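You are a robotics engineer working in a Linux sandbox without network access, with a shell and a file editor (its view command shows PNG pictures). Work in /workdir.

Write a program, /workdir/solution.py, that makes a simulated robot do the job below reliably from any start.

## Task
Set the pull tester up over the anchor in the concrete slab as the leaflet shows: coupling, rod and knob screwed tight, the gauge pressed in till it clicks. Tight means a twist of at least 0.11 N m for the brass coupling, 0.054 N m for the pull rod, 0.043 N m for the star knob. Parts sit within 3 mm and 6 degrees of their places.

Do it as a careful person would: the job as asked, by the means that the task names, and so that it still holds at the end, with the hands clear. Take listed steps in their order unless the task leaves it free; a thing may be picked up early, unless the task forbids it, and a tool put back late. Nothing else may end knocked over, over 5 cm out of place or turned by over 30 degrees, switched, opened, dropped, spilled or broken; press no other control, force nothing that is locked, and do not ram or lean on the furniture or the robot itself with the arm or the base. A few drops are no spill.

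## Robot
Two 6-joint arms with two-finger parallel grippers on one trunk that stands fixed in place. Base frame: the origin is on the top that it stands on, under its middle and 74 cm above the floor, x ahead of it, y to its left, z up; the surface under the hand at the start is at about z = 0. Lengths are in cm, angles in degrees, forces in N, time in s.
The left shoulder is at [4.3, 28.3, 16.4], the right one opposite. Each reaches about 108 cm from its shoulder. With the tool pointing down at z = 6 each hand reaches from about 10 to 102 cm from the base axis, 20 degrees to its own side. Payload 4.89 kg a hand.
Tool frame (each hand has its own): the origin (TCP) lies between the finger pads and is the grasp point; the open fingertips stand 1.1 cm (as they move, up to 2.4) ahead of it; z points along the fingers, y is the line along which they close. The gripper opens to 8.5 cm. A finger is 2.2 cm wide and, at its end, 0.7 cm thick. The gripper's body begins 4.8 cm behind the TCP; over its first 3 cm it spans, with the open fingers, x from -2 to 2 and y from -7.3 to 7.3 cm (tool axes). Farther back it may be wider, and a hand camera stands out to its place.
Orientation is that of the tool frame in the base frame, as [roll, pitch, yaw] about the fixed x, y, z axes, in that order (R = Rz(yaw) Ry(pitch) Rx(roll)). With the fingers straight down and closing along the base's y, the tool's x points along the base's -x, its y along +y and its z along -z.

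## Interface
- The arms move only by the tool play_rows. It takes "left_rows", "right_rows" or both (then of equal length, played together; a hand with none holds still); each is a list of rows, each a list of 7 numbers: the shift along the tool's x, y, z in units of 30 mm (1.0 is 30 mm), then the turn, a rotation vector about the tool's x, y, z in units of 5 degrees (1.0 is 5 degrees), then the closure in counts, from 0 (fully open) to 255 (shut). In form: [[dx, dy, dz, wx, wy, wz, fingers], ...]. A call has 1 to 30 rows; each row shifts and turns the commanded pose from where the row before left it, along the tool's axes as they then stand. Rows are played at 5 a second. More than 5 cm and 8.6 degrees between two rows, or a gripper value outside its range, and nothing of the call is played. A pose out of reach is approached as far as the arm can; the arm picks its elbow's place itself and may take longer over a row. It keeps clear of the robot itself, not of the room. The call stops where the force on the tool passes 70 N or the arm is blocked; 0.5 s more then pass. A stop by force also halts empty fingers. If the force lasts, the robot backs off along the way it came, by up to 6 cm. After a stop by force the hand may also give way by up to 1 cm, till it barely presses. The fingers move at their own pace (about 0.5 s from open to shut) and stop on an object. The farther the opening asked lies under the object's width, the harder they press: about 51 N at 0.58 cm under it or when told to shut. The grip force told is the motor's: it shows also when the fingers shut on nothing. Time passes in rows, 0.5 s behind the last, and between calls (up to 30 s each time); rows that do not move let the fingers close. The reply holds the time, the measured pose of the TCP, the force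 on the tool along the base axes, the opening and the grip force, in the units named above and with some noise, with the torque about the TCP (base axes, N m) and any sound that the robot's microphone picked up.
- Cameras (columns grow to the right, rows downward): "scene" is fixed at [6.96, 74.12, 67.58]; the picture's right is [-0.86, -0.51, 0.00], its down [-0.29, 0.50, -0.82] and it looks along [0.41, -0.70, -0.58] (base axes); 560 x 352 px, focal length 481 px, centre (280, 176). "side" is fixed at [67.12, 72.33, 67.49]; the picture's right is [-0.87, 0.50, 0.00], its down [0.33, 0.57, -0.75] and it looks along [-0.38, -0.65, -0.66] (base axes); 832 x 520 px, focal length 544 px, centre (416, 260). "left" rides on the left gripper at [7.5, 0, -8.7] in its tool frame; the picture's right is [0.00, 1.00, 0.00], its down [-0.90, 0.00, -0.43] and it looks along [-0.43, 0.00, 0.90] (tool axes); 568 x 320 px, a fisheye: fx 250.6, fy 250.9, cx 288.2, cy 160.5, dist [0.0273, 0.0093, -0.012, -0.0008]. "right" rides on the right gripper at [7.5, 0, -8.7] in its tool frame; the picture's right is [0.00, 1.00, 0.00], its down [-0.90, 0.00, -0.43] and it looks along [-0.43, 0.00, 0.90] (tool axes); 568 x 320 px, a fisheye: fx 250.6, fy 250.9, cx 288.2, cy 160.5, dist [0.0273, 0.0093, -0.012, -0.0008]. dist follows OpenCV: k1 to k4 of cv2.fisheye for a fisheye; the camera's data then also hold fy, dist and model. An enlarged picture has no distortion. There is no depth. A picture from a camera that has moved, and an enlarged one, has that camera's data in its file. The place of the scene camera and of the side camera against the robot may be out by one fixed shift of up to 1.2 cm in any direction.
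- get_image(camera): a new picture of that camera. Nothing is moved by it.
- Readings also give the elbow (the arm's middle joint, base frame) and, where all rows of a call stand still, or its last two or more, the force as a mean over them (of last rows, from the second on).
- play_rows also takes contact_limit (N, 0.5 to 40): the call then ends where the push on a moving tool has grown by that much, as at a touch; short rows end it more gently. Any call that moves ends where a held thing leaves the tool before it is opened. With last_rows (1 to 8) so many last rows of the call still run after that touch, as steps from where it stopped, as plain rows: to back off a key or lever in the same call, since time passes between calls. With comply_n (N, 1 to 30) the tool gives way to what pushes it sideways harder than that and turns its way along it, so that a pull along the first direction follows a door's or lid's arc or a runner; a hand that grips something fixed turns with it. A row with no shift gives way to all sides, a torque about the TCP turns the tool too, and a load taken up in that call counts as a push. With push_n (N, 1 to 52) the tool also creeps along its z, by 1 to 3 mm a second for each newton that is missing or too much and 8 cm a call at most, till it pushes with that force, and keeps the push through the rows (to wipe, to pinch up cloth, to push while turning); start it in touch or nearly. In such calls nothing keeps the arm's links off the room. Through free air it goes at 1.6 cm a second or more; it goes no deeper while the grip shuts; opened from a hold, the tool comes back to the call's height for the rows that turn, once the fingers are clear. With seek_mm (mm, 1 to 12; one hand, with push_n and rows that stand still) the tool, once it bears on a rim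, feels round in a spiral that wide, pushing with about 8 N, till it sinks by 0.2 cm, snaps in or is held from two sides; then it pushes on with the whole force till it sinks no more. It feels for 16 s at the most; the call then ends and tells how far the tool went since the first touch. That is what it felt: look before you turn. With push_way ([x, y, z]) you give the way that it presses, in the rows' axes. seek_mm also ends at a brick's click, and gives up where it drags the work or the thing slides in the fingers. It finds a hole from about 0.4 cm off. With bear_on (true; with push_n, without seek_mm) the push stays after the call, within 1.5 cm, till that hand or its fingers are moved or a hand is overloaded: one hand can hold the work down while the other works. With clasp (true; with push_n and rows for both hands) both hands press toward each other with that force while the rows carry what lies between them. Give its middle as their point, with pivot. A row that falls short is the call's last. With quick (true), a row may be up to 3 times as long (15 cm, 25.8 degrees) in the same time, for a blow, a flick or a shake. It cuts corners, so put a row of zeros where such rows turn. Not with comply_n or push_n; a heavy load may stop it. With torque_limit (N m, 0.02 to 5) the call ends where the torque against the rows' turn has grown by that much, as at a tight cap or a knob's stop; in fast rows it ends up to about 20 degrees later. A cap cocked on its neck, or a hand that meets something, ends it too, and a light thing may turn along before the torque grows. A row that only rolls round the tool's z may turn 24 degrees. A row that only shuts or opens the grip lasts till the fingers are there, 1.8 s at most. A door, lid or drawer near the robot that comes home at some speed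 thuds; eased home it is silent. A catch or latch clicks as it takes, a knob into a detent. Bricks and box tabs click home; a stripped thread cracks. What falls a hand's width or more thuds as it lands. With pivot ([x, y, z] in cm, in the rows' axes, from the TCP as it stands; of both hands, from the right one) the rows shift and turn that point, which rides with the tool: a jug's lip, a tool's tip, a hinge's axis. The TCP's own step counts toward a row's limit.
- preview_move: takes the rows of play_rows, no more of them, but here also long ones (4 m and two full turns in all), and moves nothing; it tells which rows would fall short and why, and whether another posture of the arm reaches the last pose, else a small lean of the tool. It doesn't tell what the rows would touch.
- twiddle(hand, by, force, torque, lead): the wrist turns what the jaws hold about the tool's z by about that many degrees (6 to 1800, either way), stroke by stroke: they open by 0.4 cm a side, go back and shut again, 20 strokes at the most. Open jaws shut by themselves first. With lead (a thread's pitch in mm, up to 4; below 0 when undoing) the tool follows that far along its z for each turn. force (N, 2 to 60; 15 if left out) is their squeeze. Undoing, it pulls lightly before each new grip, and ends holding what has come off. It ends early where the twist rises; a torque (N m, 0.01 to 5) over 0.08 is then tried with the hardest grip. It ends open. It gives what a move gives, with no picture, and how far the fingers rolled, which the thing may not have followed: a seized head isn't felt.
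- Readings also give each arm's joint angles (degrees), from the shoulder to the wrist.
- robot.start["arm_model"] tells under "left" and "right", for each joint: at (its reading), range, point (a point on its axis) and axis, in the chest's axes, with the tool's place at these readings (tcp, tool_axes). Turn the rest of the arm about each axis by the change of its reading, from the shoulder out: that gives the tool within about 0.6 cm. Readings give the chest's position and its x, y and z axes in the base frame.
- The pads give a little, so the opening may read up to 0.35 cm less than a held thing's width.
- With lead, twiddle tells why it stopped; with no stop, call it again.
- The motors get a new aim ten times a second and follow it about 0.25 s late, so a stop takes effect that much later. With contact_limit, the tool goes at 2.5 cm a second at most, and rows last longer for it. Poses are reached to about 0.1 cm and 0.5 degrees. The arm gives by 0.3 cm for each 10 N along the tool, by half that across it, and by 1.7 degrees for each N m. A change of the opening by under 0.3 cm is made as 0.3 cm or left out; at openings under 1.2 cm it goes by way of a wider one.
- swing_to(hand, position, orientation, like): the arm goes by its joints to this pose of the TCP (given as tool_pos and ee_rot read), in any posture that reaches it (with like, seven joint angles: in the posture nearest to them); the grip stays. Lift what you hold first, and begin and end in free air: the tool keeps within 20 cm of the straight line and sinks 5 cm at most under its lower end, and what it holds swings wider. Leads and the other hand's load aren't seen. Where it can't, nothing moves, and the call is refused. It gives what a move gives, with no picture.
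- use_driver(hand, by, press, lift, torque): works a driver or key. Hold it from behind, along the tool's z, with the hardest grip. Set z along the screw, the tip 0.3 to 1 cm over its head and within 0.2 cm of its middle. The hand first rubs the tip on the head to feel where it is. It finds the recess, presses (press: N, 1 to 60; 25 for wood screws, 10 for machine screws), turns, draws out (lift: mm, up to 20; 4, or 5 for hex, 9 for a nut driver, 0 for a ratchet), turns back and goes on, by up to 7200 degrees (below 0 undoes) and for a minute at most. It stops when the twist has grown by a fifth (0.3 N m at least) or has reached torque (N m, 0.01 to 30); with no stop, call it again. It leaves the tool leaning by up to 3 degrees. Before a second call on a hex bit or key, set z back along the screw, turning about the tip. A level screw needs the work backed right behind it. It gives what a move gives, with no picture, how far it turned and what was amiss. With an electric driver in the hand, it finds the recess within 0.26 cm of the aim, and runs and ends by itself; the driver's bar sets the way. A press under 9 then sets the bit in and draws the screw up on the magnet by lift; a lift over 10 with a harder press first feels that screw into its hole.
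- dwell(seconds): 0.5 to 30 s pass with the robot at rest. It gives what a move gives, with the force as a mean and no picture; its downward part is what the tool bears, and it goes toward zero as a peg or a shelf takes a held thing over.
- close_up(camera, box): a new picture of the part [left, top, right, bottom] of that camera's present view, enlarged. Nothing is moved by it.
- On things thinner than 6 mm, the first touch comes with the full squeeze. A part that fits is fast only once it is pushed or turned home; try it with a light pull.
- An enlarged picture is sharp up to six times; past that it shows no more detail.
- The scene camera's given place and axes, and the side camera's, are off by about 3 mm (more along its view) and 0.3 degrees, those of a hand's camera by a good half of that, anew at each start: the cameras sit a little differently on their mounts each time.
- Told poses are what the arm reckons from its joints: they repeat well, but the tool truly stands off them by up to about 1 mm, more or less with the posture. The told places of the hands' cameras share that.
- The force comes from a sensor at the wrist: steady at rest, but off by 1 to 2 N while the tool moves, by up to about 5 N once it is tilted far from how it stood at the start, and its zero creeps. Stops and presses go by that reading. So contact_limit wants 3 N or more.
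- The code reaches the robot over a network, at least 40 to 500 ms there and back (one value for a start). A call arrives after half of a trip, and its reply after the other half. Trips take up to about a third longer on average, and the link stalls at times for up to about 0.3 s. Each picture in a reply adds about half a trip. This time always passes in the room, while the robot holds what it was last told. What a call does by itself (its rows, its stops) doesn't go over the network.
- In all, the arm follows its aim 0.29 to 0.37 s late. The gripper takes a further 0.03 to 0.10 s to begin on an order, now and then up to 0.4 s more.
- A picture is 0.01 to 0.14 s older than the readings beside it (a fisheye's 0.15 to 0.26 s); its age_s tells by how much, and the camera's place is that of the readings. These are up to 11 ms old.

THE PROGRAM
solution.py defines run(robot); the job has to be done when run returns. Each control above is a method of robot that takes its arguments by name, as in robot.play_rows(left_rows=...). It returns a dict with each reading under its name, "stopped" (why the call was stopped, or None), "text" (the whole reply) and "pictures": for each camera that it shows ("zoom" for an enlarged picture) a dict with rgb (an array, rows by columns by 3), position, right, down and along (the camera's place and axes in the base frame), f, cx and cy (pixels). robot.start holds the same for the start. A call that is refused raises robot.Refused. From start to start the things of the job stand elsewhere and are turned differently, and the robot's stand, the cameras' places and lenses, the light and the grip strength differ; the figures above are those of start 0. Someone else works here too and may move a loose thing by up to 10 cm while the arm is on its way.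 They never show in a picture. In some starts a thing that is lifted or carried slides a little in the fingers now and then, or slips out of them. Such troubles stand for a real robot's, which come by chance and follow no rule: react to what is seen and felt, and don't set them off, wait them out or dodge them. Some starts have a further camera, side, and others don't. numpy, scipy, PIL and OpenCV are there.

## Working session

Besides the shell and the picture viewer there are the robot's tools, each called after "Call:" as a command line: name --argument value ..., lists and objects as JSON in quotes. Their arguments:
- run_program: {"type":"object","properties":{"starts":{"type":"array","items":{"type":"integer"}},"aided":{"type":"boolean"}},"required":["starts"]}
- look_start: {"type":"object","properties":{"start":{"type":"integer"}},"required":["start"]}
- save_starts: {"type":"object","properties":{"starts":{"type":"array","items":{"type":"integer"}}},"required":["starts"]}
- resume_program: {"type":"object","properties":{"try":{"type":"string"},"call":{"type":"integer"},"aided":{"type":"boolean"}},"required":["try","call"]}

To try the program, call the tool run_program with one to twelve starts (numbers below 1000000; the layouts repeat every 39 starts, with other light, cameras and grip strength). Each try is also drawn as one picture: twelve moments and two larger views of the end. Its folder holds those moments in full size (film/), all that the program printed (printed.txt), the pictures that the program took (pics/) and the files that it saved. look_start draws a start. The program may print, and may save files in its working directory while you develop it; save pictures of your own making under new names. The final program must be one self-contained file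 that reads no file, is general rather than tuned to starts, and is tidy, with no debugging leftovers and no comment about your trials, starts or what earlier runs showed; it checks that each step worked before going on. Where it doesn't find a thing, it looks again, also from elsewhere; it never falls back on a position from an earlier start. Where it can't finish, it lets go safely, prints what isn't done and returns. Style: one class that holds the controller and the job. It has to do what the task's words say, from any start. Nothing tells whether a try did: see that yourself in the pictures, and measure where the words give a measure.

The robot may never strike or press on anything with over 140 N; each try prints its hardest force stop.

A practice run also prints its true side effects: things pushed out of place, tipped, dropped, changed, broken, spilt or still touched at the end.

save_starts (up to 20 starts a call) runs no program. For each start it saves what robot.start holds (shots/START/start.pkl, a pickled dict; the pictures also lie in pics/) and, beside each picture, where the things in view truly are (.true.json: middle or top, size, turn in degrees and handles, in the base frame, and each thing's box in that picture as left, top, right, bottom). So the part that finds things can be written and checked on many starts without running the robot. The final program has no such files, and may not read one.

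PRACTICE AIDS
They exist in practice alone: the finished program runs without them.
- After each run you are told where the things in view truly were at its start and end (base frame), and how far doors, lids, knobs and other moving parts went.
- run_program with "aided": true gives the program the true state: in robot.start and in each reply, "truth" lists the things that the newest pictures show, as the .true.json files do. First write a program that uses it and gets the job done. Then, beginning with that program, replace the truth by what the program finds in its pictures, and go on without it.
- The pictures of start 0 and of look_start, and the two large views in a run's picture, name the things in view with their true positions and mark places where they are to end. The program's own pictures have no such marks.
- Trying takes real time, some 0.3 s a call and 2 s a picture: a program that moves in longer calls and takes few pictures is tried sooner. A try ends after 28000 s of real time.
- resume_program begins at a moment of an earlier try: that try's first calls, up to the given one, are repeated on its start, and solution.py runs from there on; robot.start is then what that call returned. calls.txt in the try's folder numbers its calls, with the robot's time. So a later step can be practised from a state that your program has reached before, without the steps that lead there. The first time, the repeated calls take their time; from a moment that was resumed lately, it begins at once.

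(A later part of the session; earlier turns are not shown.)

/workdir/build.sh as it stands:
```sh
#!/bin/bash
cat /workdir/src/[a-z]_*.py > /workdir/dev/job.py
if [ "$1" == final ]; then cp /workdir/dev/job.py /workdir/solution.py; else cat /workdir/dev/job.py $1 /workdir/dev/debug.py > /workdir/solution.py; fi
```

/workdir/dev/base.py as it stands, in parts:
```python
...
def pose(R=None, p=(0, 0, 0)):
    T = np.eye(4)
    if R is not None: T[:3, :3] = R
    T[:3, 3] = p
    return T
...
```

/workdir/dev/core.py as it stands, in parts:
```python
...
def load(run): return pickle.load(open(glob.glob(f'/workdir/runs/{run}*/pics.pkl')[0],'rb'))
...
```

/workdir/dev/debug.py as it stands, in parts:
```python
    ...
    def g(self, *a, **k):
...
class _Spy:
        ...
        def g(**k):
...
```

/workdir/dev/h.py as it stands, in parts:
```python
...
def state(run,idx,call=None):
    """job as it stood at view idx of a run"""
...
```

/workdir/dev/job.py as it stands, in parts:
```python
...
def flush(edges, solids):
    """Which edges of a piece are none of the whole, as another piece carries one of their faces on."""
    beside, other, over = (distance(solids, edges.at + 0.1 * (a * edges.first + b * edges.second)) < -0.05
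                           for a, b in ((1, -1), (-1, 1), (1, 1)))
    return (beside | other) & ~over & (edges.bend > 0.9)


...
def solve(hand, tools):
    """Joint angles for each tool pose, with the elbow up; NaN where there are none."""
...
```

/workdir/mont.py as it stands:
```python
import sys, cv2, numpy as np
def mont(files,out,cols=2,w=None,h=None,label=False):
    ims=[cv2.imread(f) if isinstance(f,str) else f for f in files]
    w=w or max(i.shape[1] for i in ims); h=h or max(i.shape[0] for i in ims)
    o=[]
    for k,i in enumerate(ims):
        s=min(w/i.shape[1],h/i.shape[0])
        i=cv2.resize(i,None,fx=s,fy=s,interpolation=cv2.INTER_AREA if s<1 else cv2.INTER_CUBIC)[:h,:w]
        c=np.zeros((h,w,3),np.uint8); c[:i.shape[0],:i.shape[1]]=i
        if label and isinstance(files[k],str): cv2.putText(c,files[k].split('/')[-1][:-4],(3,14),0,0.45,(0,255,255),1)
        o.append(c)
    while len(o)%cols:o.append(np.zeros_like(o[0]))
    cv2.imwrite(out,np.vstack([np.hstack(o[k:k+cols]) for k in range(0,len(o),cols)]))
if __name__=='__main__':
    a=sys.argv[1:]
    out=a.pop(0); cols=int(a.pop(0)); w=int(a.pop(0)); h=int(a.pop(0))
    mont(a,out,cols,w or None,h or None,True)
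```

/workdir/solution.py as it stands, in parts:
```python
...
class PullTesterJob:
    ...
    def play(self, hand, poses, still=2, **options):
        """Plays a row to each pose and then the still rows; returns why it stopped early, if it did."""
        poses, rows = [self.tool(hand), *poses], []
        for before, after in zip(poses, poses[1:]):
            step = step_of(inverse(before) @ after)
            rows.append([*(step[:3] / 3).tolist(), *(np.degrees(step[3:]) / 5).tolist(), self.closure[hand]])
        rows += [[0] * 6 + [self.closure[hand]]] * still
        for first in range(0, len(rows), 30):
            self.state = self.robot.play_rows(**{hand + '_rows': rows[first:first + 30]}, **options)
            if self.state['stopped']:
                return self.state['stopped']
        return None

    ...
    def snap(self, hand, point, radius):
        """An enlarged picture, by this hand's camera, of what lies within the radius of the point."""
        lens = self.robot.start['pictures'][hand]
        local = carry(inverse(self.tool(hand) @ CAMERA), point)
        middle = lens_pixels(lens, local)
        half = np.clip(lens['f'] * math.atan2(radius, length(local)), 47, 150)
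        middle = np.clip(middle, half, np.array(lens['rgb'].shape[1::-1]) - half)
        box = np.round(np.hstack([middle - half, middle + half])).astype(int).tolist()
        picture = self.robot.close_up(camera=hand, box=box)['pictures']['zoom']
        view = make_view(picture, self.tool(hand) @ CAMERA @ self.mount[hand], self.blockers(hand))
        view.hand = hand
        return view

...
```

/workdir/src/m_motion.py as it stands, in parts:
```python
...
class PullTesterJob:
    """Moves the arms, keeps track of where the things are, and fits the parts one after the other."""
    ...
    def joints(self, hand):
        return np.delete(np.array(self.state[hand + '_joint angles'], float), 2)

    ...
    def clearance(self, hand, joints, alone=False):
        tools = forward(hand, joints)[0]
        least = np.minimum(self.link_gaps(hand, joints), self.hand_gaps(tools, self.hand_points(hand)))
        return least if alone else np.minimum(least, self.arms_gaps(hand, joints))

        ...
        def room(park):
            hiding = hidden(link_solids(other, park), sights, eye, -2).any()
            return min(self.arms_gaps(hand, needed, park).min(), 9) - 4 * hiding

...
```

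View /workdir/runs/033_start93/film.png

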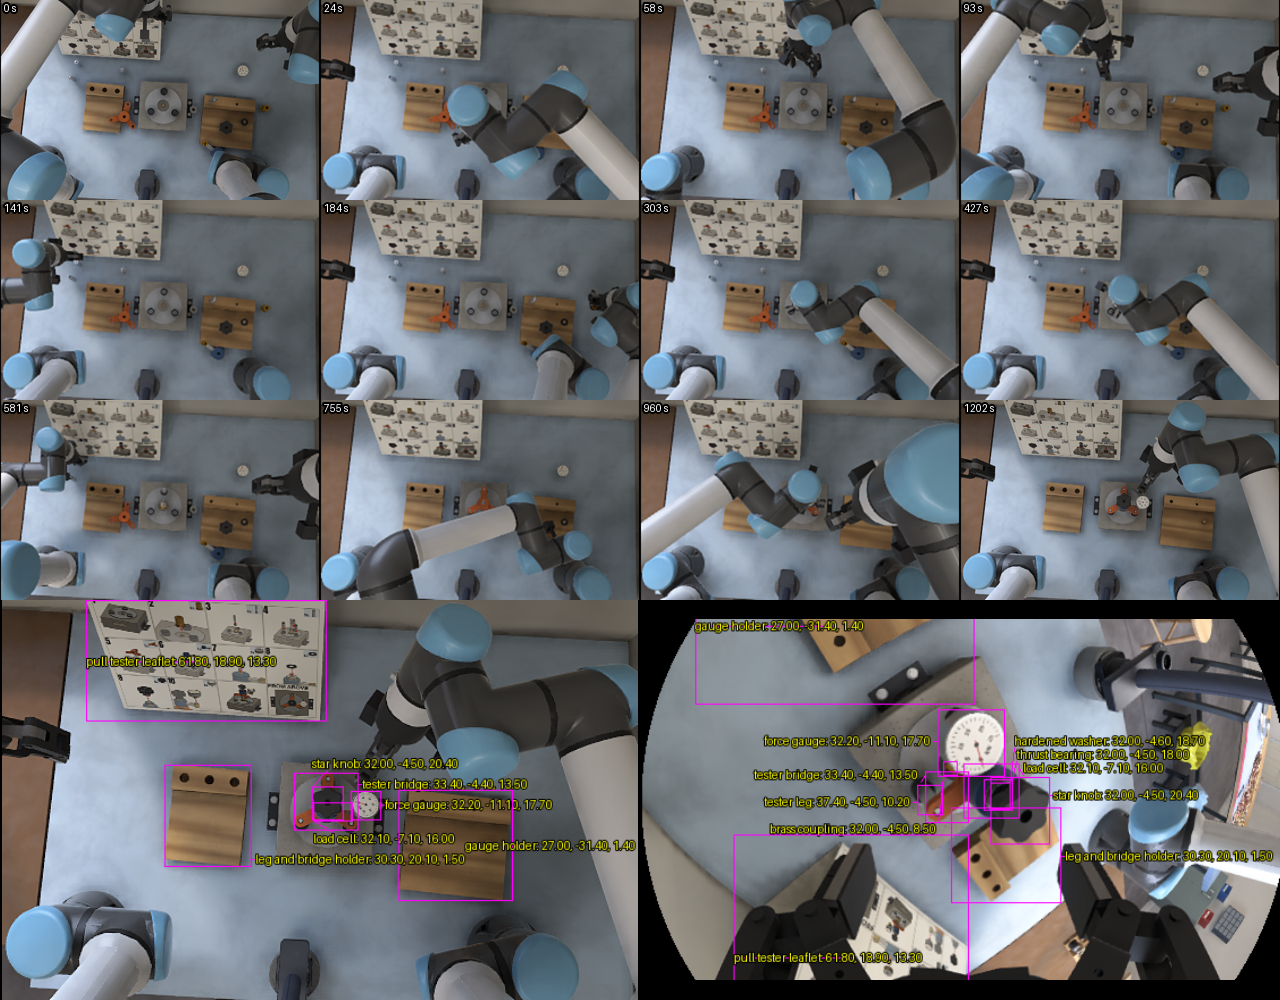

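Call:
run_program --starts '[20,21,22,23,24,25,26,27,28,29]'

```text
start 20: the program ran to its end; ended at 1594 s after 458 calls; force stops 0; side effects: none; picture: runs/034_start20/film.png
truly, at the start (base frame, cm): tester leg middle [43.2, 17.9, 3.2], turned 36.0 degrees; tester leg middle [39.2, 23.3, 0.9], turned -67.0 degrees; tester leg middle [12.1, 16.5, 3.2], turned -154.0 degrees; tester bridge middle [28.4, 50.1, 1.7], turned 12.0 degrees; load cell middle [18.1, -15.5, 1.4], turned -95.0 degrees; thrust bearing middle [52.1, -4.0, 0.6], turned 158.0 degrees; hardened washer middle [33.9, -25.8, 2.5], turned -97.0 degrees; brass coupling middle [16.6, 9.5, 1.7], turned -15.0 degrees; pull rod middle [42.5, -12.6, 7.1], turned -97.0 degrees; star knob middle [23.5, -27.9, 3.0], turned -55.0 degrees; force gauge middle [47.1, -23.6, 2.5], turned -98.0 degrees; pull tester leaflet middle [52.2, 42.6, 13.3], turned -91.0 degrees; gauge holder middle [33.9, -19.2, 1.4], turned -97.0 degrees
truly, at the end (base frame, cm): tester leg middle [29.3, 15.2, 10.2], turned 2.0 degrees; tester leg middle [37.4, 10.5, 10.2], turned 142.0 degrees; tester leg middle [29.3, 5.8, 10.2], turned 179.0 degrees; tester bridge middle [33.4, 10.5, 13.5], turned -90.0 degrees; load cell middle [32.1, 8.0, 16.0], turned -89.0 degrees; thrust bearing middle [32.0, 10.6, 18.0], turned 157.0 degrees; hardened washer middle [32.0, 10.5, 18.7], turned -67.0 degrees; brass coupling middle [32.0, 10.5, 8.5], turned 167.0 degrees; pull rod middle [32.0, 10.5, 14.5], turned 94.0 degrees; star knob middle [32.0, 10.5, 20.4], turned 133.0 degrees; force gauge middle [32.1, 4.0, 17.8], turned -5.0 degrees; gauge holder middle [33.9, -19.2, 1.4], turned -97.0 degrees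; leg and bridge holder middle [24.1, 37.8, 1.5], turned -101.0 degrees
The pull tester is set up.

start 21: the program ran to its end; ended at 1248 s after 428 calls; force stops 0; side effects: none; picture: runs/034_start21/film.png
truly, at the start (base frame, cm): tester leg middle [9.8, 11.8, 3.2], turned -88.0 degrees; tester leg middle [44.6, 40.1, 3.2], turned -99.0 degrees; tester leg middle [18.0, -10.3, 3.2], turned -22.0 degrees; tester bridge middle [33.7, 37.0, 1.1], turned 131.0 degrees; load cell middle [33.8, -41.3, 1.4], turned 172.0 degrees; thrust bearing middle [28.8, -19.0, 2.0], turned 50.0 degrees; hardened washer middle [34.7, -31.1, 2.5], turned -88.0 degrees; brass coupling middle [48.6, -32.4, 1.7], turned -120.0 degrees; pull rod middle [41.2, -16.6, 7.1], turned -88.0 degrees; star knob middle [17.0, -32.4, 1.6], turned 27.0 degrees; force gauge middle [49.5, -0.6, 2.0], turned -42.0 degrees; pull tester leaflet middle [60.1, 27.7, 13.3], turned -91.0 degrees; leg and bridge holder middle [32.2, 24.4, 1.5], turned -92.0 degrees; gauge holder middle [33.7, -24.5, 1.4], turned -88.0 degrees
truly, at the end (base frame, cm): tester leg middle [29.3, 5.2, 10.2], turned -69.0 degrees; tester leg middle [29.3, -4.2, 10.2], turned 163.0 degrees; tester leg middle [37.4, 0.5, 10.2], turned -18.0 degrees; tester bridge middle [31.3, 1.7, 13.5], turned 30.0 degrees; load cell middle [32.0, -2.1, 16.0], turned -90.0 degrees; thrust bearing middle [32.0, 0.5, 18.0], turned 77.0 degrees; hardened washer middle [32.0, 0.5, 18.7], turned -39.0 degrees; brass coupling middle [32.0, 0.5, 8.5], turned 119.0 degrees; pull rod middle [32.0, 0.5, 14.5], turned 116.0 degrees; star knob middle [32.0, 0.5, 20.4], turned -152.0 degrees; force gauge middle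 [32.0, -6.2, 17.7], turned -25.0 degrees; gauge holder middle [33.7, -24.5, 1.4], turned -88.0 degrees; leg and bridge holder middle [32.2, 24.4, 1.5], turned -92.0 degrees; pull tester leaflet middle [60.1, 27.7, 13.3], turned -91.0 degrees
The pull tester is set up.

start 22: the program ran to its end; ended at 1312 s after 441 calls; force stops 0; side effects: none; picture: runs/034_start22/film.png
truly, at the start (base frame, cm): tester leg middle [40.5, 24.1, 3.2], turned 54.0 degrees; tester leg middle [45.0, 23.9, 3.2], turned 55.0 degrees; tester leg middle [17.4, 13.3, 3.2], turned -157.0 degrees; tester bridge middle [18.5, 30.0, 2.5], turned 82.0 degrees; load cell middle [17.8, -5.9, 1.4], turned 59.0 degrees; thrust bearing middle [48.4, -32.0, 0.6], turned -163.0 degrees; hardened washer middle [33.3, -32.6, 2.5], turned -90.0 degrees; brass coupling middle [46.7, 5.7, 1.7], turned -125.0 degrees; pull rod middle [40.3, -18.4, 7.1], turned -90.0 degrees; star knob middle [17.9, -32.2, 1.6], turned 165.0 degrees; force gauge middle [31.0, -25.6, 3.4], turned -87.0 degrees; pull tester leaflet middle [62.0, 24.8, 13.3], turned -90.0 degrees; gauge holder middle [32.5, -26.0, 1.4], turned -90.0 degrees; leg and bridge holder middle [26.9, 26.4, 1.5], turned -82.0 degrees
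truly, at the end (base frame, cm): tester leg middle [37.4, 0.5, 10.2], turned 15.0 degrees; tester leg middle [29.3, 5.2, 10.2], turned 16.0 degrees; tester leg middle [29.3, -4.2, 10.2], turned 176.0 degrees; tester bridge middle [31.4, 1.7, 13.5], turned 30.0 degrees; load cell middle [32.0, -2.0, 16.0], turned -90.0 degrees; thrust bearing middle [31.9, 0.5, 18.0], turned -116.0 degrees; hardened washer middle [32.0, 0.5, 18.7], turned -33.0 degrees; brass coupling middle [32.0, 0.5, 8.5], turned 27.0 degrees; pull rod middle [32.0, 0.5, 14.5], turned 119.0 degrees; star knob middle [32.0, 0.5, 20.4], turned -121.0 degrees; force gauge middle [31.9, -6.1, 17.7], turned -32.0 degrees; gauge holder middle [32.5, -26.0, 1.4], turned -90.0 degrees; pull tester leaflet middle [62.0, 24.8, 13.3], turned -90.0 degrees
The pull tester is set up.

start 23: the program ran to its end; ended at 1614 s after 548 calls; force stops 0; side effects: none; picture: runs/034_start23/film.png
truly, at the start (base frame, cm): tester leg middle [46.7, 18.8, 3.2], turned -75.0 degrees; tester leg middle [46.2, 12.1, 3.2], turned 151.0 degrees; tester leg middle [31.3, 47.4, 3.2], turned 24.0 degrees; tester bridge middle [31.8, 30.2, 2.5], turned -17.0 degrees; load cell middle [9.5, -23.9, 2.0], turned 126.0 degrees; thrust bearing middle [51.1, 5.6, 0.6], turned 41.0 degrees; hardened washer middle [23.4, -25.6, 2.5], turned -92.0 degrees; brass coupling middle [25.3, -4.1, 1.4], turned -177.0 degrees; pull rod middle [30.9, -11.7, 7.1], turned -92.0 degrees; star knob middle [21.1, -32.8, 1.6], turned 155.0 degrees; force gauge middle [40.4, -25.3, 2.0], turned 33.0 degrees; pull tester leaflet middle [61.6, 32.6, 13.3], turned -91.0 degrees; gauge holder middle [22.8, -19.0,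 1.4], turned -92.0 degrees; leg and bridge holder middle [33.9, 32.9, 1.5], turned -92.0 degrees
truly, at the end (base frame, cm): tester leg middle [29.3, 15.2, 10.2], turned -97.0 degrees; tester leg middle [37.4, 10.5, 10.2], turned 140.0 degrees; tester leg middle [29.3, 5.8, 10.2], turned -90.0 degrees; tester bridge middle [31.4, 11.7, 13.5], turned 30.0 degrees; load cell middle [32.0, 8.0, 16.0], turned -90.0 degrees; thrust bearing middle [32.0, 10.6, 18.0], turned 41.0 degrees; hardened washer middle [32.0, 10.5, 18.7], turned -59.0 degrees; brass coupling middle [32.0, 10.5, 8.5], turned 57.0 degrees; pull rod middle [32.0, 10.5, 14.5], turned 114.0 degrees; star knob middle [32.0, 10.5, 20.4], turned -44.0 degrees; force gauge middle [32.0, 3.9, 17.8], turned -116.0 degrees; gauge holder middle [22.8, -19.0, 1.4], turned -92.0 degrees; leg and bridge holder middle [33.9, 32.9, 1.5], turned -92.0 degrees
Trying again: the bridge did not come up.
Trying again: the left arm has no free way.
Trying again: the left arm has no free way.
Trying again: the left arm has no free way.
The pull tester is set up.

start 24: the program ran to its end; ended at 1161 s after 401 calls; force stops 0; side effects: none; picture: runs/034_start24/film.png
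truly, at the start (base frame, cm): tester leg middle [44.6, 13.3, 3.2], turned 73.0 degrees; tester leg middle [49.0, 3.7, 3.2], turned 91.0 degrees; tester leg middle [51.1, 8.9, 3.2], turned -35.0 degrees; tester bridge middle [25.3, 44.7, 2.6], turned 130.0 degrees; load cell middle [49.5, -16.7, 1.4], turned 47.0 degrees; thrust bearing middle [16.5, 0.7, 0.6], turned 141.0 degrees; hardened washer middle [36.0, -23.3, 2.5], turned -89.0 degrees; brass coupling middle [37.9, -3.0, 1.7], turned -169.0 degrees; pull rod middle [42.7, -9.0, 7.1], turned -89.0 degrees; star knob middle [35.4, -11.6, 3.0], turned 154.0 degrees; force gauge middle [18.4, -15.5, 2.0], turned -58.0 degrees; pull tester leaflet middle [60.0, 33.8, 13.3], turned -96.0 degrees; leg and bridge holder middle [34.3, 36.9, 1.5], turned -93.0 degrees; gauge holder middle [35.1, -16.7, 1.4], turned -89.0 degrees
truly, at the end (base frame, cm): tester leg middle [37.4, 10.5, 10.2], turned 52.0 degrees; tester leg middle [29.3, 5.8, 10.2], turned 43.0 degrees; tester leg middle [29.3, 15.2, 10.2], turned -73.0 degrees; tester bridge middle [31.3, 9.3, 13.5], turned 150.0 degrees; load cell middle [32.0, 7.9, 16.0], turned -90.0 degrees; thrust bearing middle [32.0, 10.5, 18.0], turned 135.0 degrees; hardened washer middle [32.0, 10.6, 18.7], turned -45.0 degrees; brass coupling middle [32.0, 10.5, 8.5], turned 59.0 degrees; pull rod middle [32.0, 10.5, 14.5], turned 98.0 degrees; star knob middle [32.0, 10.5, 20.4], turned -32.0 degrees; force gauge middle [32.0, 3.9, 17.8], turned -39.0 degrees; gauge holder middle [35.1, -16.7, 1.4], turned -89.0 degrees; leg and bridge holder middle [34.3, 36.9, 1.5], turned -93.0 degrees; pull tester leaflet middle [60.0, 33.8, 13.3], turned -96.0 degrees
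The pull tester is set up.

start 25: the program ran to its end; ended at 1400 s after 452 calls; force stops 0; side effects: none; picture: runs/034_start25/film.png
truly, at the start (base frame, cm): tester leg middle [41.5, 13.7, 3.2], turned 132.0 degrees; tester leg middle [37.5, 46.6, 3.2], turned 61.0 degrees; tester leg middle [18.0, 24.8, 3.2], turned -151.0 degrees; tester bridge middle [30.9, 36.8, 2.5], turned -85.0 degrees; load cell middle [11.2, -21.2, 1.4], turned 103.0 degrees; thrust bearing middle [19.3, -7.3, 0.6], turned -47.0 degrees; hardened washer middle [36.8, -20.5, 2.5], turned -84.0 degrees; brass coupling middle [22.4, -30.3, 1.7], turned -149.0 degrees; pull rod middle [42.2, -5.6, 7.1], turned -84.0 degrees; star knob middle [49.6, -23.5, 1.6], turned -122.0 degrees; force gauge middle [12.3, -1.2, 2.0], turned 172.0 degrees; pull tester leaflet middle [56.9, 34.9, 13.3], turned -90.0 degrees; gauge holder middle [35.3, -14.1, 1.4], turned -84.0 degrees; leg and bridge holder middle [32.6, 33.4, 1.5], turned -97.0 degrees
truly, at the end (base frame, cm): tester leg middle [32.4, 10.5, 10.2], turned 123.0 degrees; tester leg middle [24.3, 5.8, 10.2], turned -46.0 degrees; tester leg middle [24.3, 15.2, 10.2], turned -41.0 degrees; tester bridge middle [28.3, 10.5, 13.5], turned -90.0 degrees; load cell middle [27.1, 8.0, 16.0], turned -89.0 degrees; thrust bearing middle [27.0, 10.5, 18.0], turned -31.0 degrees; hardened washer middle [27.0, 10.5, 18.7], turned -52.0 degrees; brass coupling middle [27.0, 10.5, 8.5], turned 73.0 degrees; pull rod middle [27.0, 10.5, 14.5], turned 103.0 degrees; star knob middle [27.0, 10.5, 20.4], turned 102.0 degrees; force gauge middle [27.1, 3.9, 17.8], turned -147.0 degrees; gauge holder middle [35.3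, -14.1, 1.4], turned -84.0 degrees; leg and bridge holder middle [32.6, 33.4, 1.5], turned -97.0 degrees; pull tester leaflet middle [56.9, 34.9, 13.3], turned -90.0 degrees
Trying again: the left arm has no free way.
Trying again: the left arm has no free way.
Trying again: the left arm has no free way.
The pull tester is set up.

start 26: the program ran to its end; ended at 1211 s after 402 calls; force stops 0; side effects: none; picture: runs/034_start26/film.png
truly, at the start (base frame, cm): tester leg middle [26.3, 49.0, 3.2], turned -79.0 degrees; tester leg middle [50.0, 4.7, 3.2], turned -133.0 degrees; tester leg middle [45.8, 29.5, 3.2], turned -78.0 degrees; tester bridge middle [42.1, 47.5, 1.1], turned -176.0 degrees; load cell middle [25.1, -13.3, 2.8], turned -87.0 degrees; thrust bearing middle [47.0, -0.3, 0.6], turned -24.0 degrees; hardened washer middle [33.3, -24.4, 2.5], turned -87.0 degrees; brass coupling middle [49.6, -11.1, 1.7], turned -163.0 degrees; pull rod middle [39.5, -9.8, 7.1], turned -87.0 degrees; star knob middle [22.9, -24.6, 3.0], turned 50.0 degrees; force gauge middle [16.2, -5.4, 2.0], turned -128.0 degrees; pull tester leaflet middle [60.8, 37.6, 13.3], turned -92.0 degrees; gauge holder middle [32.1, -17.8, 1.4], turned -87.0 degrees; leg and bridge holder middle [32.5, 34.5, 1.5], turned -90.0 degrees
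truly, at the end (base frame, cm): tester leg middle [29.3, 15.2, 10.2], turned -155.0 degrees; tester leg middle [29.3, 5.8, 10.2], turned 179.0 degrees; tester leg middle [37.4, 10.5, 10.2], turned -110.0 degrees; tester bridge middle [31.3, 9.4, 13.5], turned 150.0 degrees; load cell middle [32.0, 7.9, 16.0], turned -89.0 degrees; thrust bearing middle [32.0, 10.5, 18.0], turned -15.0 degrees; hardened washer middle [32.0, 10.4, 18.7], turned -47.0 degrees; brass coupling middle [32.0, 10.5, 8.5], turned 43.0 degrees; pull rod middle [32.0, 10.5, 14.5], turned 120.0 degrees; star knob middle [32.0, 10.5, 20.4], turned -105.0 degrees; force gauge middle [32.1, 3.9, 17.7], turned -132.0 degrees; gauge holder middle [32.1, -17.8, 1.4], turned -87.0 degrees; leg and bridge holder middle [32.5, 34.5, 1.5], turned -90.0 degrees
The pull tester is set up.

start 27: the program ran to its end; ended at 1315 s after 427 calls; force stops 0; side effects: none; picture: runs/034_start27/film.png
truly, at the start (base frame, cm): tester leg middle [47.2, -11.2, 3.2], turned 138.0 degrees; tester leg middle [21.5, 8.6, 3.2], turned 0.0 degrees; tester leg middle [39.0, 24.6, 3.2], turned 31.0 degrees; tester bridge middle [17.1, 18.4, 2.5], turned -167.0 degrees; load cell middle [29.5, -43.1, 1.4], turned 175.0 degrees; thrust bearing middle [49.7, -18.9, 0.6], turned 118.0 degrees; hardened washer middle [31.6, -31.9, 2.5], turned -94.0 degrees; brass coupling middle [39.7, -39.5, 1.7], turned -2.0 degrees; pull rod middle [39.5, -18.2, 7.1], turned -94.0 degrees; star knob middle [18.0, -33.1, 1.6], turned -174.0 degrees; force gauge middle [31.1, -13.4, 1.8], turned -133.0 degrees; pull tester leaflet middle [53.7, 32.5, 13.3], turned -89.0 degrees
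truly, at the end (base frame, cm): tester leg middle [37.4, 0.5, 10.2], turned 159.0 degrees; tester leg middle [29.3, 5.2, 10.2], turned 69.0 degrees; tester leg middle [29.3, -4.2, 10.2], turned -35.0 degrees; tester bridge middle [31.4, -0.6, 13.5], turned 150.0 degrees; load cell middle [32.0, -2.0, 16.0], turned -88.0 degrees; thrust bearing middle [32.0, 0.5, 18.0], turned 149.0 degrees; hardened washer middle [32.0, 0.5, 18.7], turned -28.0 degrees; brass coupling middle [32.0, 0.5, 8.5], turned -85.0 degrees; pull rod middle [32.0, 0.5, 14.5], turned 117.0 degrees; star knob middle [32.0, 0.5, 20.4], turned -31.0 degrees; force gauge middle [32.1, -6.1, 17.7], turned -167.0 degrees; gauge holder middle [31.2, -25.3, 1.4], turned -94.0 degrees; leg and bridge holder middle [20.9, 23.4, 1.5], turned -84.0 degrees; pull tester leaflet middle [53.7, 32.5, 13.3], turned -89.0 degrees
The pull tester is set up.

start 28: the program ran to its end; ended at 1330 s after 453 calls; force stops 0; side effects: none; picture: runs/034_start28/film.png
truly, at the start (base frame, cm): tester leg middle [47.9, 6.1, 3.2], turned -116.0 degrees; tester leg middle [32.7, 45.0, 3.2], turned -25.0 degrees; tester leg middle [23.7, -7.9, 3.2], turned 19.0 degrees; tester bridge middle [24.1, 20.6, 2.4], turned 5.0 degrees; load cell middle [12.4, -23.5, 1.4], turned -117.0 degrees; thrust bearing middle [47.2, -34.3, 0.6], turned 111.0 degrees; hardened washer middle [28.3, -27.6, 2.5], turned -90.0 degrees; brass coupling middle [21.5, -13.6, 3.1], turned -112.0 degrees; pull rod middle [35.3, -13.4, 7.1], turned -90.0 degrees; star knob middle [13.9, -1.2, 1.6], turned -25.0 degrees; force gauge middle [21.9, -39.4, 2.0], turned 74.0 degrees; gauge holder middle [27.5,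 -21.0, 1.4], turned -90.0 degrees; pull tester leaflet middle [56.3, 30.9, 13.3], turned -91.0 degrees
truly, at the end (base frame, cm): tester leg middle [24.3, 10.2, 10.2], turned -82.0 degrees; tester leg middle [24.3, 0.8, 10.2], turned -130.0 degrees; tester leg middle [32.4, 5.5, 10.2], turned 22.0 degrees; tester bridge middle [26.3, 6.7, 13.5], turned 30.0 degrees; load cell middle [27.0, 3.0, 16.0], turned -90.0 degrees; thrust bearing middle [27.0, 5.6, 18.0], turned 167.0 degrees; hardened washer middle [27.0, 5.5, 18.7], turned -46.0 degrees; brass coupling middle [27.0, 5.5, 8.5], turned 78.0 degrees; pull rod middle [27.0, 5.5, 14.5], turned 112.0 degrees; star knob middle [27.0, 5.5, 20.4], turned 179.0 degrees; force gauge middle [27.0, -1.1, 17.8], turned -144.0 degrees; gauge holder middle [27.5, -21.0, 1.4], turned -90.0 degrees; leg and bridge holder middle [27.5, 29.5, 1.5], turned -90.0 degrees
The pull tester is set up.

start 29: the program ran to its end; ended at 415 s after 123 calls; force stops 0; side effects: none; picture: runs/034_start29/film.png
truly, at the start (base frame, cm): tester leg middle [15.2, 26.6, 3.2], turned 95.0 degrees; tester leg middle [38.5, 30.0, 3.2], turned 35.0 degrees; tester leg middle [38.1, 23.1, 3.2], turned -119.0 degrees; tester bridge middle [20.6, 42.3, 2.5], turned -91.0 degrees; load cell middle [22.4, -30.1, 2.0], turned -66.0 degrees; thrust bearing middle [14.9, -7.6, 0.6], turned -157.0 degrees; hardened washer middle [33.7, -23.0, 2.5], turned -86.0 degrees; brass coupling middle [12.1, -16.0, 1.7], turned 147.0 degrees; pull rod middle [39.7, -8.4, 7.1], turned -86.0 degrees; star knob middle [12.5, 8.6, 1.6], turned -121.0 degrees; force gauge middle [32.2, -7.0, 3.4], turned 66.0 degrees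; pull tester leaflet middle [54.6, 35.5, 13.3], turned -97.0 degrees; gauge holder middle [32.5, -16.5, 1.4], turned -86.0 degrees
truly, at the end (base frame, cm): tester leg middle [15.2, 26.6, 3.2], turned 95.0 degrees; tester leg middle [38.5, 30.0, 3.2], turned 35.0 degrees; tester leg middle [38.1, 23.1, 3.2], turned -119.0 degrees; tester bridge middle [20.6, 42.3, 2.5], turned -91.0 degrees; load cell middle [22.4, -30.1, 2.0], turned -66.0 degrees; thrust bearing middle [14.9, -7.6, 0.6], turned -157.0 degrees; hardened washer middle [33.7, -23.0, 2.5], turned -86.0 degrees; brass coupling middle [12.1, -16.0, 1.7], turned 147.0 degrees; pull rod middle [39.7, -8.4, 7.1], turned -86.0 degrees; star knob middle [12.5, 8.6, 1.6], turned -121.0 degrees; force gauge middle [32.2, -7.0, 3.4], turned 66.0 degrees
Stopped: the right camera can not see the slab. Not fitted: coupling, rod, leg, leg, leg, bridge, cell, bearing, washer, knob, gauge.
```

```bash
cd /workdir && md5sum solution.py && cp solution.py dev/final_v1.py && ls runs | tail -12 && cat runs/034_start29/calls.txt | tr '\n' ';' | sed 's/play_rows/p/g; s/close_up/c/g' | cut -c1-2500; ls runs/034_start29/pics | head -50
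```

```text
082eee35eb1a56543678a82f286acc31  solution.py
033_start92
033_start93
034_start20
034_start21
034_start22
034_start23
034_start24
034_start25
034_start26
034_start27
034_start28
034_start29
1 1.4 s p;2 2.8 s p;3 4.7 s p;4 5.1 s c;5 12.2 s p;6 15.3 s p;7 17.7 s p;8 19.4 s p;9 22.1 s p;10 24.6 s p;11 26.2 s p;12 27.9 s p;13 29.5 s p;14 33.5 s p;15 35.1 s p;16 36.7 s p;17 42.5 s p;18 44.2 s p;19 45.8 s p;20 55.0 s p;21 56.6 s p;22 58.2 s p;23 64.8 s p;24 71.0 s p;25 74.0 s p;26 75.7 s p;27 78.0 s p;28 89.1 s p;29 94.3 s p;30 98.2 s p;31 99.8 s p;32 103.7 s p;33 114.2 s p;34 117.6 s p;35 119.3 s p;36 120.9 s p;37 126.8 s p;38 135.4 s p;39 139.2 s p;40 140.9 s p;41 144.8 s p;42 158.9 s p;43 162.7 s p;44 164.4 s p;45 168.3 s p;46 179.4 s p;47 183.2 s p;48 184.8 s p;49 187.9 s p;50 194.0 s p;51 194.4 s c;52 196.9 s p;53 197.3 s c;54 199.5 s p;55 200.0 s c;56 207.3 s p;57 207.7 s c;58 210.0 s p;59 210.4 s c;60 215.2 s p;61 215.6 s c;62 218.4 s p;63 218.9 s c;64 222.4 s p;65 222.8 s c;66 225.1 s p;67 225.4 s c;68 228.1 s p;69 228.5 s c;70 230.8 s p;71 231.2 s c;72 233.7 s p;73 234.1 s c;74 236.3 s p;75 236.8 s c;76 239.2 s p;77 239.6 s c;78 242.2 s p;79 242.7 s c;80 244.9 s p;81 245.3 s c;82 247.8 s p;83 248.2 s c;84 250.7 s p;85 251.1 s c;86 261.5 s p;87 261.9 s c;88 265.4 s p;89 265.8 s c;90 269.9 s p;91 270.3 s c;92 273.2 s p;93 273.6 s c;94 277.2 s p;95 277.6 s c;96 284.9 s p;97 288.3 s p;98 288.8 s c;99 295.1 s p;100 304.4 s p;101 306.0 s p;102 307.6 s p;103 315.7 s p;104 322.9 s p;105 326.7 s p;106 328.3 s p;107 332.2 s p;108 342.1 s p;109 345.9 s p;110 347.5 s p;111 356.0 s p;112 362.9 s p;113 366.5 s p;114 370.4 s p;115 372.0 s p;116 375.9 s p;117 389.4 s p;118 393.2 s p;119 394.8 s p;120 397.9 s p;121 410.5 s p;122 413.6 s p;123 415.2 s p;
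000_left.json
000_left.png
000_right.json
000_right.png
000_scene.json
000_scene.png
000_side.json
000_side.png
004_zoom.json
004_zoom.png
072_zoom.json
072_zoom.png
074_zoom.json
074_zoom.png
076_zoom.json
076_zoom.png
079_zoom.json
079_zoom.png
081_zoom.json
081_zoom.png
083_zoom.json
083_zoom.png
086_zoom.json
086_zoom.png
088_zoom.json
088_zoom.png
090_zoom.json
090_zoom.png
092_zoom.json
092_zoom.png
095_zoom.json
095_zoom.png
097_zoom.json
097_zoom.png
099_zoom.json
099_zoom.png
101_zoom.json
101_zoom.png
103_zoom.json
103_zoom.png
106_zoom.json
106_zoom.png
108_zoom.json
108_zoom.png
110_zoom.json
110_zoom.png
113_zoom.json
113_zoom.png
115_zoom.json
115_zoom.png
```

View /workdir/runs/034_start29/film.png

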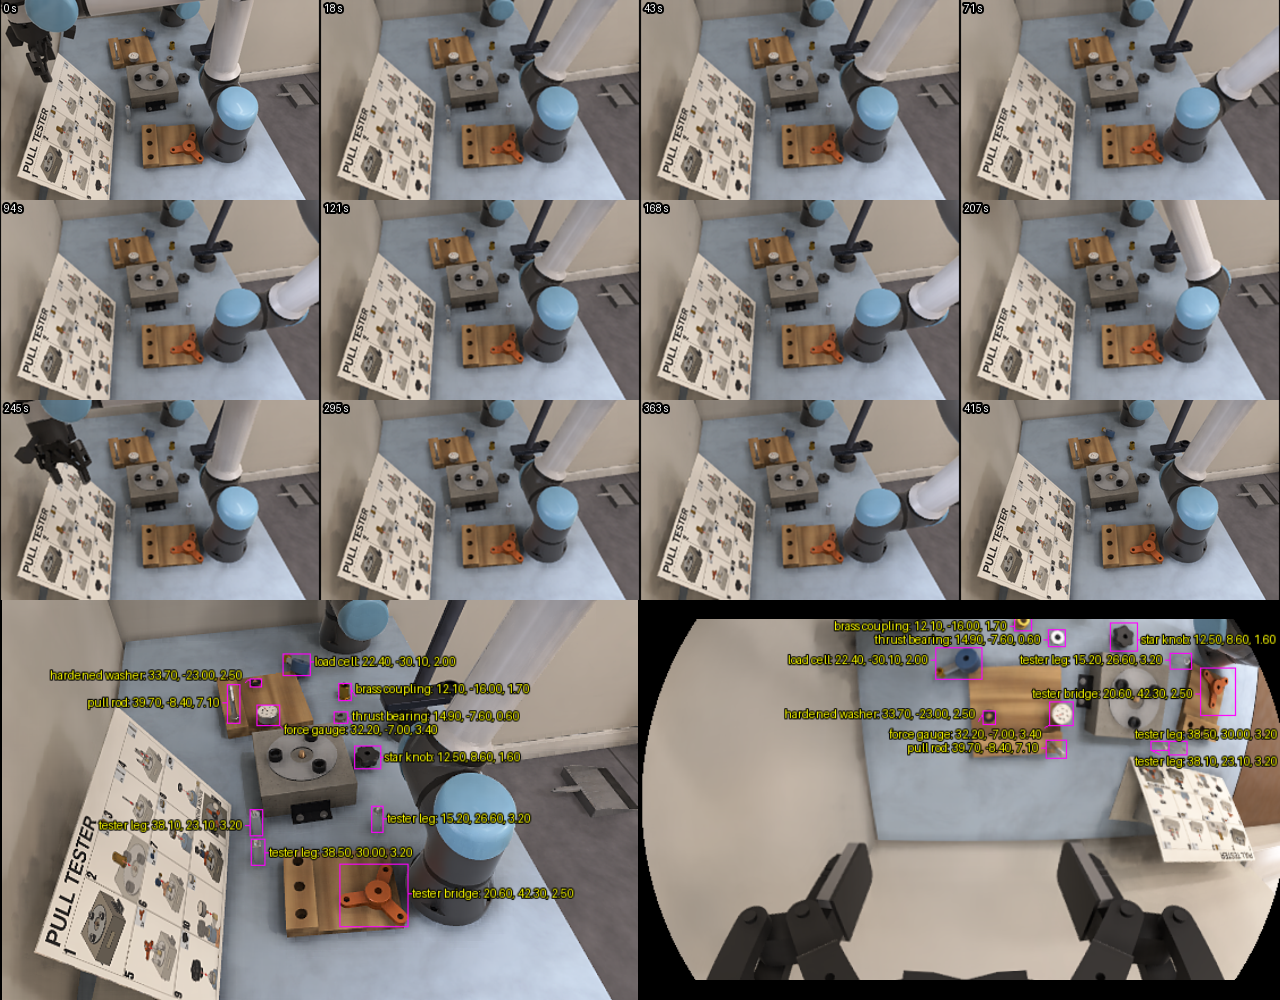

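```bash
cd /workdir && cat > dev/x7.py <<'EOF'

def _tr():
    import pickle
    f=open('travel.txt','w'); g=open('travel.pkl','wb')
    _travel,_go,_route=PullTesterJob.travel,PullTesterJob.go,PullTesterJob.route
    def travel(self,hand,pose,then=(),**k):
        snap=dict(hand=hand,pose=pose,then=then,k=k,state={a:b for a,b in self.state.items() if a!='pictures'},room=self.room,floor=self.floor,offset=dict(self.offset),
                  things=[(t.kind,t.pose) for t in self.things],load={h:(l and (l.kind,l.grip)) for h,l in self.load.items()},trail={h:list(t) for h,t in self.trail.items()})
        print('travel',round(self.state['time']),hand,np.round(pose[:3,3]),np.round(solve(hand,pose)[0]),'R',np.round(self.joints('right')),'L',np.round(self.joints('left')),self.room[:,:2].ravel(),file=f,flush=True)
        try: return _travel(self,hand,pose,then,**k)
        except RuntimeError as e:
            print('   !!',e,file=f,flush=True); pickle.dump(snap,g); g.flush(); raise
    def go(self,hand,goal):
        c=self.clearance(hand,[self.joints(hand),goal]); r=_go(self,hand,goal)
        print('   go',hand,np.round(goal),np.round(c,1),r,file=f,flush=True); return r
    PullTesterJob.travel,PullTesterJob.go=travel,go
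_tr()
EOF
./build.sh dev/x7.py; cat dev/core.py | head -60
```

```text
import glob,pickle,sys,time,os,json
sys.path.insert(0,'/workdir'); sys.path.insert(0,'/workdir/dev')
from job import *
from mont import mont
np.set_printoptions(precision=3,suppress=True,linewidth=160)
M=build_models()
def load(run): return pickle.load(open(glob.glob(f'/workdir/runs/{run}*/pics.pkl')[0],'rb'))
def told(p): return frame(np.array([p['right'],p['down'],p['along']]).T,p['position'])
def V(p): return make_view(p,told(p),NOTHING)
def slim(v): return dict({k:x for k,x in vars(v).items() if k not in('light','channels','maps','known','depth','levels')})
def fat(d):
    v=make_view(dict(rgb=d['rgb'],f=d['f'],cx=d['centre'][0]+.5,cy=d['centre'][1]+.5),d['pose'],d['blockers'])
    for k in d:
        if k not in vars(v): setattr(v,k,d[k])
    return v
def draw(view,items,world=NOTHING,crop=None,size=600,gain=1.0):
    """items: (shape,pose)"""
    lo,hi=np.zeros(2),view.size.astype(float)
    if crop is not None:
        c,d=project(view,np.asarray(crop[0],float)); r=crop[1]*view.f/d; lo,hi=c-r,c+r
    s=size/(hi-lo).max()
    A=np.array([[s,0,-lo[0]*s],[0,s,-lo[1]*s]])
    im=cv2.warpAffine(np.ascontiguousarray(view.rgb[:,:,::-1]),A,(size,size),flags=cv2.INTER_CUBIC)
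    if gain!=1: im=(255*(im/255.)**gain).astype(np.uint8)
    for sh,T in items:
        o=outline(sh,T,view,obstacles(view,world,carry(T,sh.middle),sh.radius),max(0.5,3/s))
        for u in (o.pixel-lo)*s: cv2.circle(im,(int(round(u[0]*16)),int(round(u[1]*16))),12,(0,255,0),-1,cv2.LINE_AA,4)
    return im
FLAT=np.eye(6)[:,[0,1,5]]
def rings(shape,pairs,centres=((0,0),),reach=0.12,first=1.0,top=16):
    """per-ring residuals: dr,dz"""
    G={}
    for T,v in pairs:
        pix=v.f/length(carry(T,shape.middle)-v.pose[:3,3])
        o=outline(shape,T,v,NOTHING,1.5)
        if not len(o.at): continue
        gap,st=match(v,o,max(2,reach*pix)); J=pull(v,o,T[:3,3])[:,:3]@T[:3,:3]/pix
        L=carry(inverse(T),o.at); C=np.array(centres,float)
        for l,j,g,s in zip(L,J,gap/pix,st):
            ci=int(np.argmin(length(C-l[:2])-np.where(np.arange(len(C))==0,first,0)))
            d=l[:2]-C[ci]; r=np.hypot(*d)
            G.setdefault((min(ci,1),round(float(r)+0.002,2),round(float(l[2]),2)),[]).append((j[:2]@d/max(r,1e-6),j[2],g,s))
    for k in sorted(sorted(G,key=lambda k:-len(G[k]))[:top]):
        a=np.array(G[k])
        if len(a)<25: continue
        x=np.zeros(2)
        for it in range(8):
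            w=a[:,3]/(1+((a[:,2]-a[:,:2]@x)/0.03)**2)
            x=np.linalg.solve((a[:,:2].T*w)@a[:,:2]+0.3*np.eye(2),(a[:,:2].T*w)@a[:,2])
        print(k,len(a),'-> r %.3f z %.3f'%(k[1]+x[0],k[2]+x[1]),'strength %.2f inl %.2f'%(a[:,3].mean(),np.mean((np.abs(a[:,2]-a[:,:2]@x)<0.03)&(a[:,3]>0))))
def plane(v,T,ur,vr,s,step=1,gain=1.0):
    U,W=np.meshgrid(np.arange(ur[0],ur[1],1/s),np.arange(vr[0],vr[1],1/s))
    im=sample(v.rgb,project(v,carry(T,np.stack([U,W,0*U],-1)))[0])[:,:,::-1]
    im=np.ascontiguousarray((255*(im/255.)**gain).astype(np.uint8)); ov=im.copy()
    for a in np.arange(np.ceil(ur[0]/step)*step,ur[1],step):
        x=int(round((a-ur[0])*s)); cv2.line(ov,(x,0),(x,9999),(0,255,0),1); cv2.putText(im,f'{a:g}',(x+2,10),0,0.35,(0,255,255))
    for a in np.arange(np.ceil(vr[0]/step)*step,vr[1],step):
        y=int(round((a-vr[0])*s)); cv2.line(ov,(0,y),(9999,y),(0,255,0),1); cv2.putText(im,f'{a:g}',(0,y-2),0,0.35,(0,255,255))
    return cv2.addWeighted(im,0.75,ov,0.25,0)
def survey(n):
```

Call:
run_program --starts '[29,23,25]'

```text
start 29: the program ran to its end; ended at 416 s after 123 calls; force stops 0; side effects: none; picture: runs/035_start29/film.png
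truly, at the start (base frame, cm): tester leg middle [15.2, 26.6, 3.2], turned 95.0 degrees; tester leg middle [38.5, 30.0, 3.2], turned 35.0 degrees; tester leg middle [38.1, 23.1, 3.2], turned -119.0 degrees; tester bridge middle [20.6, 42.3, 2.5], turned -91.0 degrees; load cell middle [22.4, -30.1, 2.0], turned -66.0 degrees; thrust bearing middle [14.9, -7.6, 0.6], turned -157.0 degrees; hardened washer middle [33.7, -23.0, 2.5], turned -86.0 degrees; brass coupling middle [12.1, -16.0, 1.7], turned 147.0 degrees; pull rod middle [39.7, -8.4, 7.1], turned -86.0 degrees; star knob middle [12.5, 8.6, 1.6], turned -121.0 degrees; force gauge middle [32.2, -7.0, 3.4], turned 66.0 degrees; pull tester leaflet middle [54.6, 35.5, 13.3], turned -97.0 degrees; gauge holder middle [32.5, -16.5, 1.4], turned -86.0 degrees
truly, at the end (base frame, cm): tester leg middle [15.2, 26.6, 3.2], turned 95.0 degrees; tester leg middle [38.5, 30.0, 3.2], turned 35.0 degrees; tester leg middle [38.1, 23.1, 3.2], turned -119.0 degrees; tester bridge middle [20.6, 42.3, 2.5], turned -91.0 degrees; load cell middle [22.4, -30.1, 2.0], turned -66.0 degrees; thrust bearing middle [14.9, -7.6, 0.6], turned -157.0 degrees; hardened washer middle [33.7, -23.0, 2.5], turned -86.0 degrees; brass coupling middle [12.1, -16.0, 1.7], turned 147.0 degrees; pull rod middle [39.7, -8.4, 7.1], turned -86.0 degrees; star knob middle [12.5, 8.6, 1.6], turned -121.0 degrees; force gauge middle [32.2, -7.0, 3.4], turned 66.0 degrees
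Stopped: the right camera can not see the slab. Not fitted: coupling, rod, leg, leg, leg, bridge, cell, bearing, washer, knob, gauge.

start 23: the program ran to its end; ended at 1235 s after 485 calls; force stops 0; side effects: none; picture: runs/035_start23/film.png
truly, at the start (base frame, cm): tester leg middle [46.7, 18.8, 3.2], turned -75.0 degrees; tester leg middle [46.2, 12.1, 3.2], turned 151.0 degrees; tester leg middle [31.3, 47.4, 3.2], turned 24.0 degrees; tester bridge middle [31.8, 30.2, 2.5], turned -17.0 degrees; load cell middle [9.5, -23.9, 2.0], turned 126.0 degrees; thrust bearing middle [51.1, 5.6, 0.6], turned 41.0 degrees; hardened washer middle [23.4, -25.6, 2.5], turned -92.0 degrees; brass coupling middle [25.3, -4.1, 1.4], turned -177.0 degrees; pull rod middle [30.9, -11.7, 7.1], turned -92.0 degrees; star knob middle [21.1, -32.8, 1.6], turned 155.0 degrees; force gauge middle [40.4, -25.3, 2.0], turned 33.0 degrees; pull tester leaflet middle [61.6, 32.6, 13.3], turned -91.0 degrees; gauge holder middle [22.8, -19.0, 1.4], turned -92.0 degrees; leg and bridge holder middle [33.9, 32.9, 1.5], turned -92.0 degrees
truly, at the end (base frame, cm): tester leg middle [29.3, 15.2, 10.2], turned -100.0 degrees; tester leg middle [37.4, 10.5, 10.2], turned 137.0 degrees; tester leg middle [14.6, 42.0, 0.9], turned 11.0 degrees; tester bridge middle [31.8, 30.1, 2.5], turned -17.0 degrees; load cell middle [9.5, -23.9, 2.0], turned 126.0 degrees; thrust bearing middle [51.1, 5.6, 0.6], turned 41.0 degrees; hardened washer middle [23.4, -25.6, 2.5], turned -92.0 degrees; brass coupling middle [32.0, 10.5, 8.5], turned 57.0 degrees; pull rod middle [32.0, 10.5, 14.5], turned 113.0 degrees; star knob middle [21.1, -32.8, 1.6], turned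 155.0 degrees; force gauge middle [40.4, -25.3, 2.0], turned 33.0 degrees; leg and bridge holder middle [33.9, 32.9, 1.5], turned -92.0 degrees; pull tester leaflet middle [61.6, 32.6, 13.3], turned -91.0 degrees
Trying again: the leg slipped out of the fingers.
Trying again: the leg was not found.
Trying again: no hand gets at the leg.
Trying again: no hand gets at the leg.
Trying again: no hand gets at the leg.
Trying again: no hand gets at the leg.
Trying again: no hand gets at the leg.
Trying again: no hand gets at the leg.
Stopped: no hand gets at the leg. Not fitted: leg, bridge, cell, bearing, washer, knob, gauge.

start 25: the program ran to its end; ended at 1480 s after 480 calls; force stops 0; side effects: none; picture: runs/035_start25/film.png
truly, at the start (base frame, cm): tester leg middle [41.5, 13.7, 3.2], turned 132.0 degrees; tester leg middle [37.5, 46.6, 3.2], turned 61.0 degrees; tester leg middle [18.0, 24.8, 3.2], turned -151.0 degrees; tester bridge middle [30.9, 36.8, 2.5], turned -85.0 degrees; load cell middle [11.2, -21.2, 1.4], turned 103.0 degrees; thrust bearing middle [19.3, -7.3, 0.6], turned -47.0 degrees; hardened washer middle [36.8, -20.5, 2.5], turned -84.0 degrees; brass coupling middle [22.4, -30.3, 1.7], turned -149.0 degrees; pull rod middle [42.2, -5.6, 7.1], turned -84.0 degrees; star knob middle [49.6, -23.5, 1.6], turned -122.0 degrees; force gauge middle [12.3, -1.2, 2.0], turned 172.0 degrees; pull tester leaflet middle [56.9, 34.9, 13.3], turned -90.0 degrees; gauge holder middle [35.3, -14.1, 1.4], turned -84.0 degrees; leg and bridge holder middle [32.6, 33.4, 1.5], turned -97.0 degrees
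truly, at the end (base frame, cm): tester leg middle [32.4, 10.5, 10.2], turned 119.0 degrees; tester leg middle [24.3, 5.8, 10.2], turned -54.0 degrees; tester leg middle [24.3, 15.2, 10.2], turned -57.0 degrees; tester bridge middle [28.4, 10.5, 13.5], turned -90.0 degrees; load cell middle [27.0, 8.0, 16.0], turned -88.0 degrees; thrust bearing middle [27.0, 10.6, 18.0], turned -148.0 degrees; hardened washer middle [27.0, 10.5, 18.7], turned -32.0 degrees; brass coupling middle [27.0, 10.5, 8.5], turned 70.0 degrees; pull rod middle [27.0, 10.5, 14.5], turned 108.0 degrees; star knob middle [27.0, 10.5, 20.4], turned 161.0 degrees; force gauge middle [27.1, 4.0, 17.8], turned -157.0 degrees; leg and bridge holder middle [32.6, 33.4, 1.5], turned -97.0 degrees; gauge holder middle [35.3, -14.1, 1.4], turned -83.0 degrees; pull tester leaflet middle [56.9, 34.9, 13.3], turned -90.0 degrees
Trying again: the left arm has no free way.
Trying again: the left arm has no free way.
Trying again: the left arm has no free way.
Trying again: the bearing slipped out of the fingers.
Trying again: the knob did not come up.
The pull tester is set up.
```

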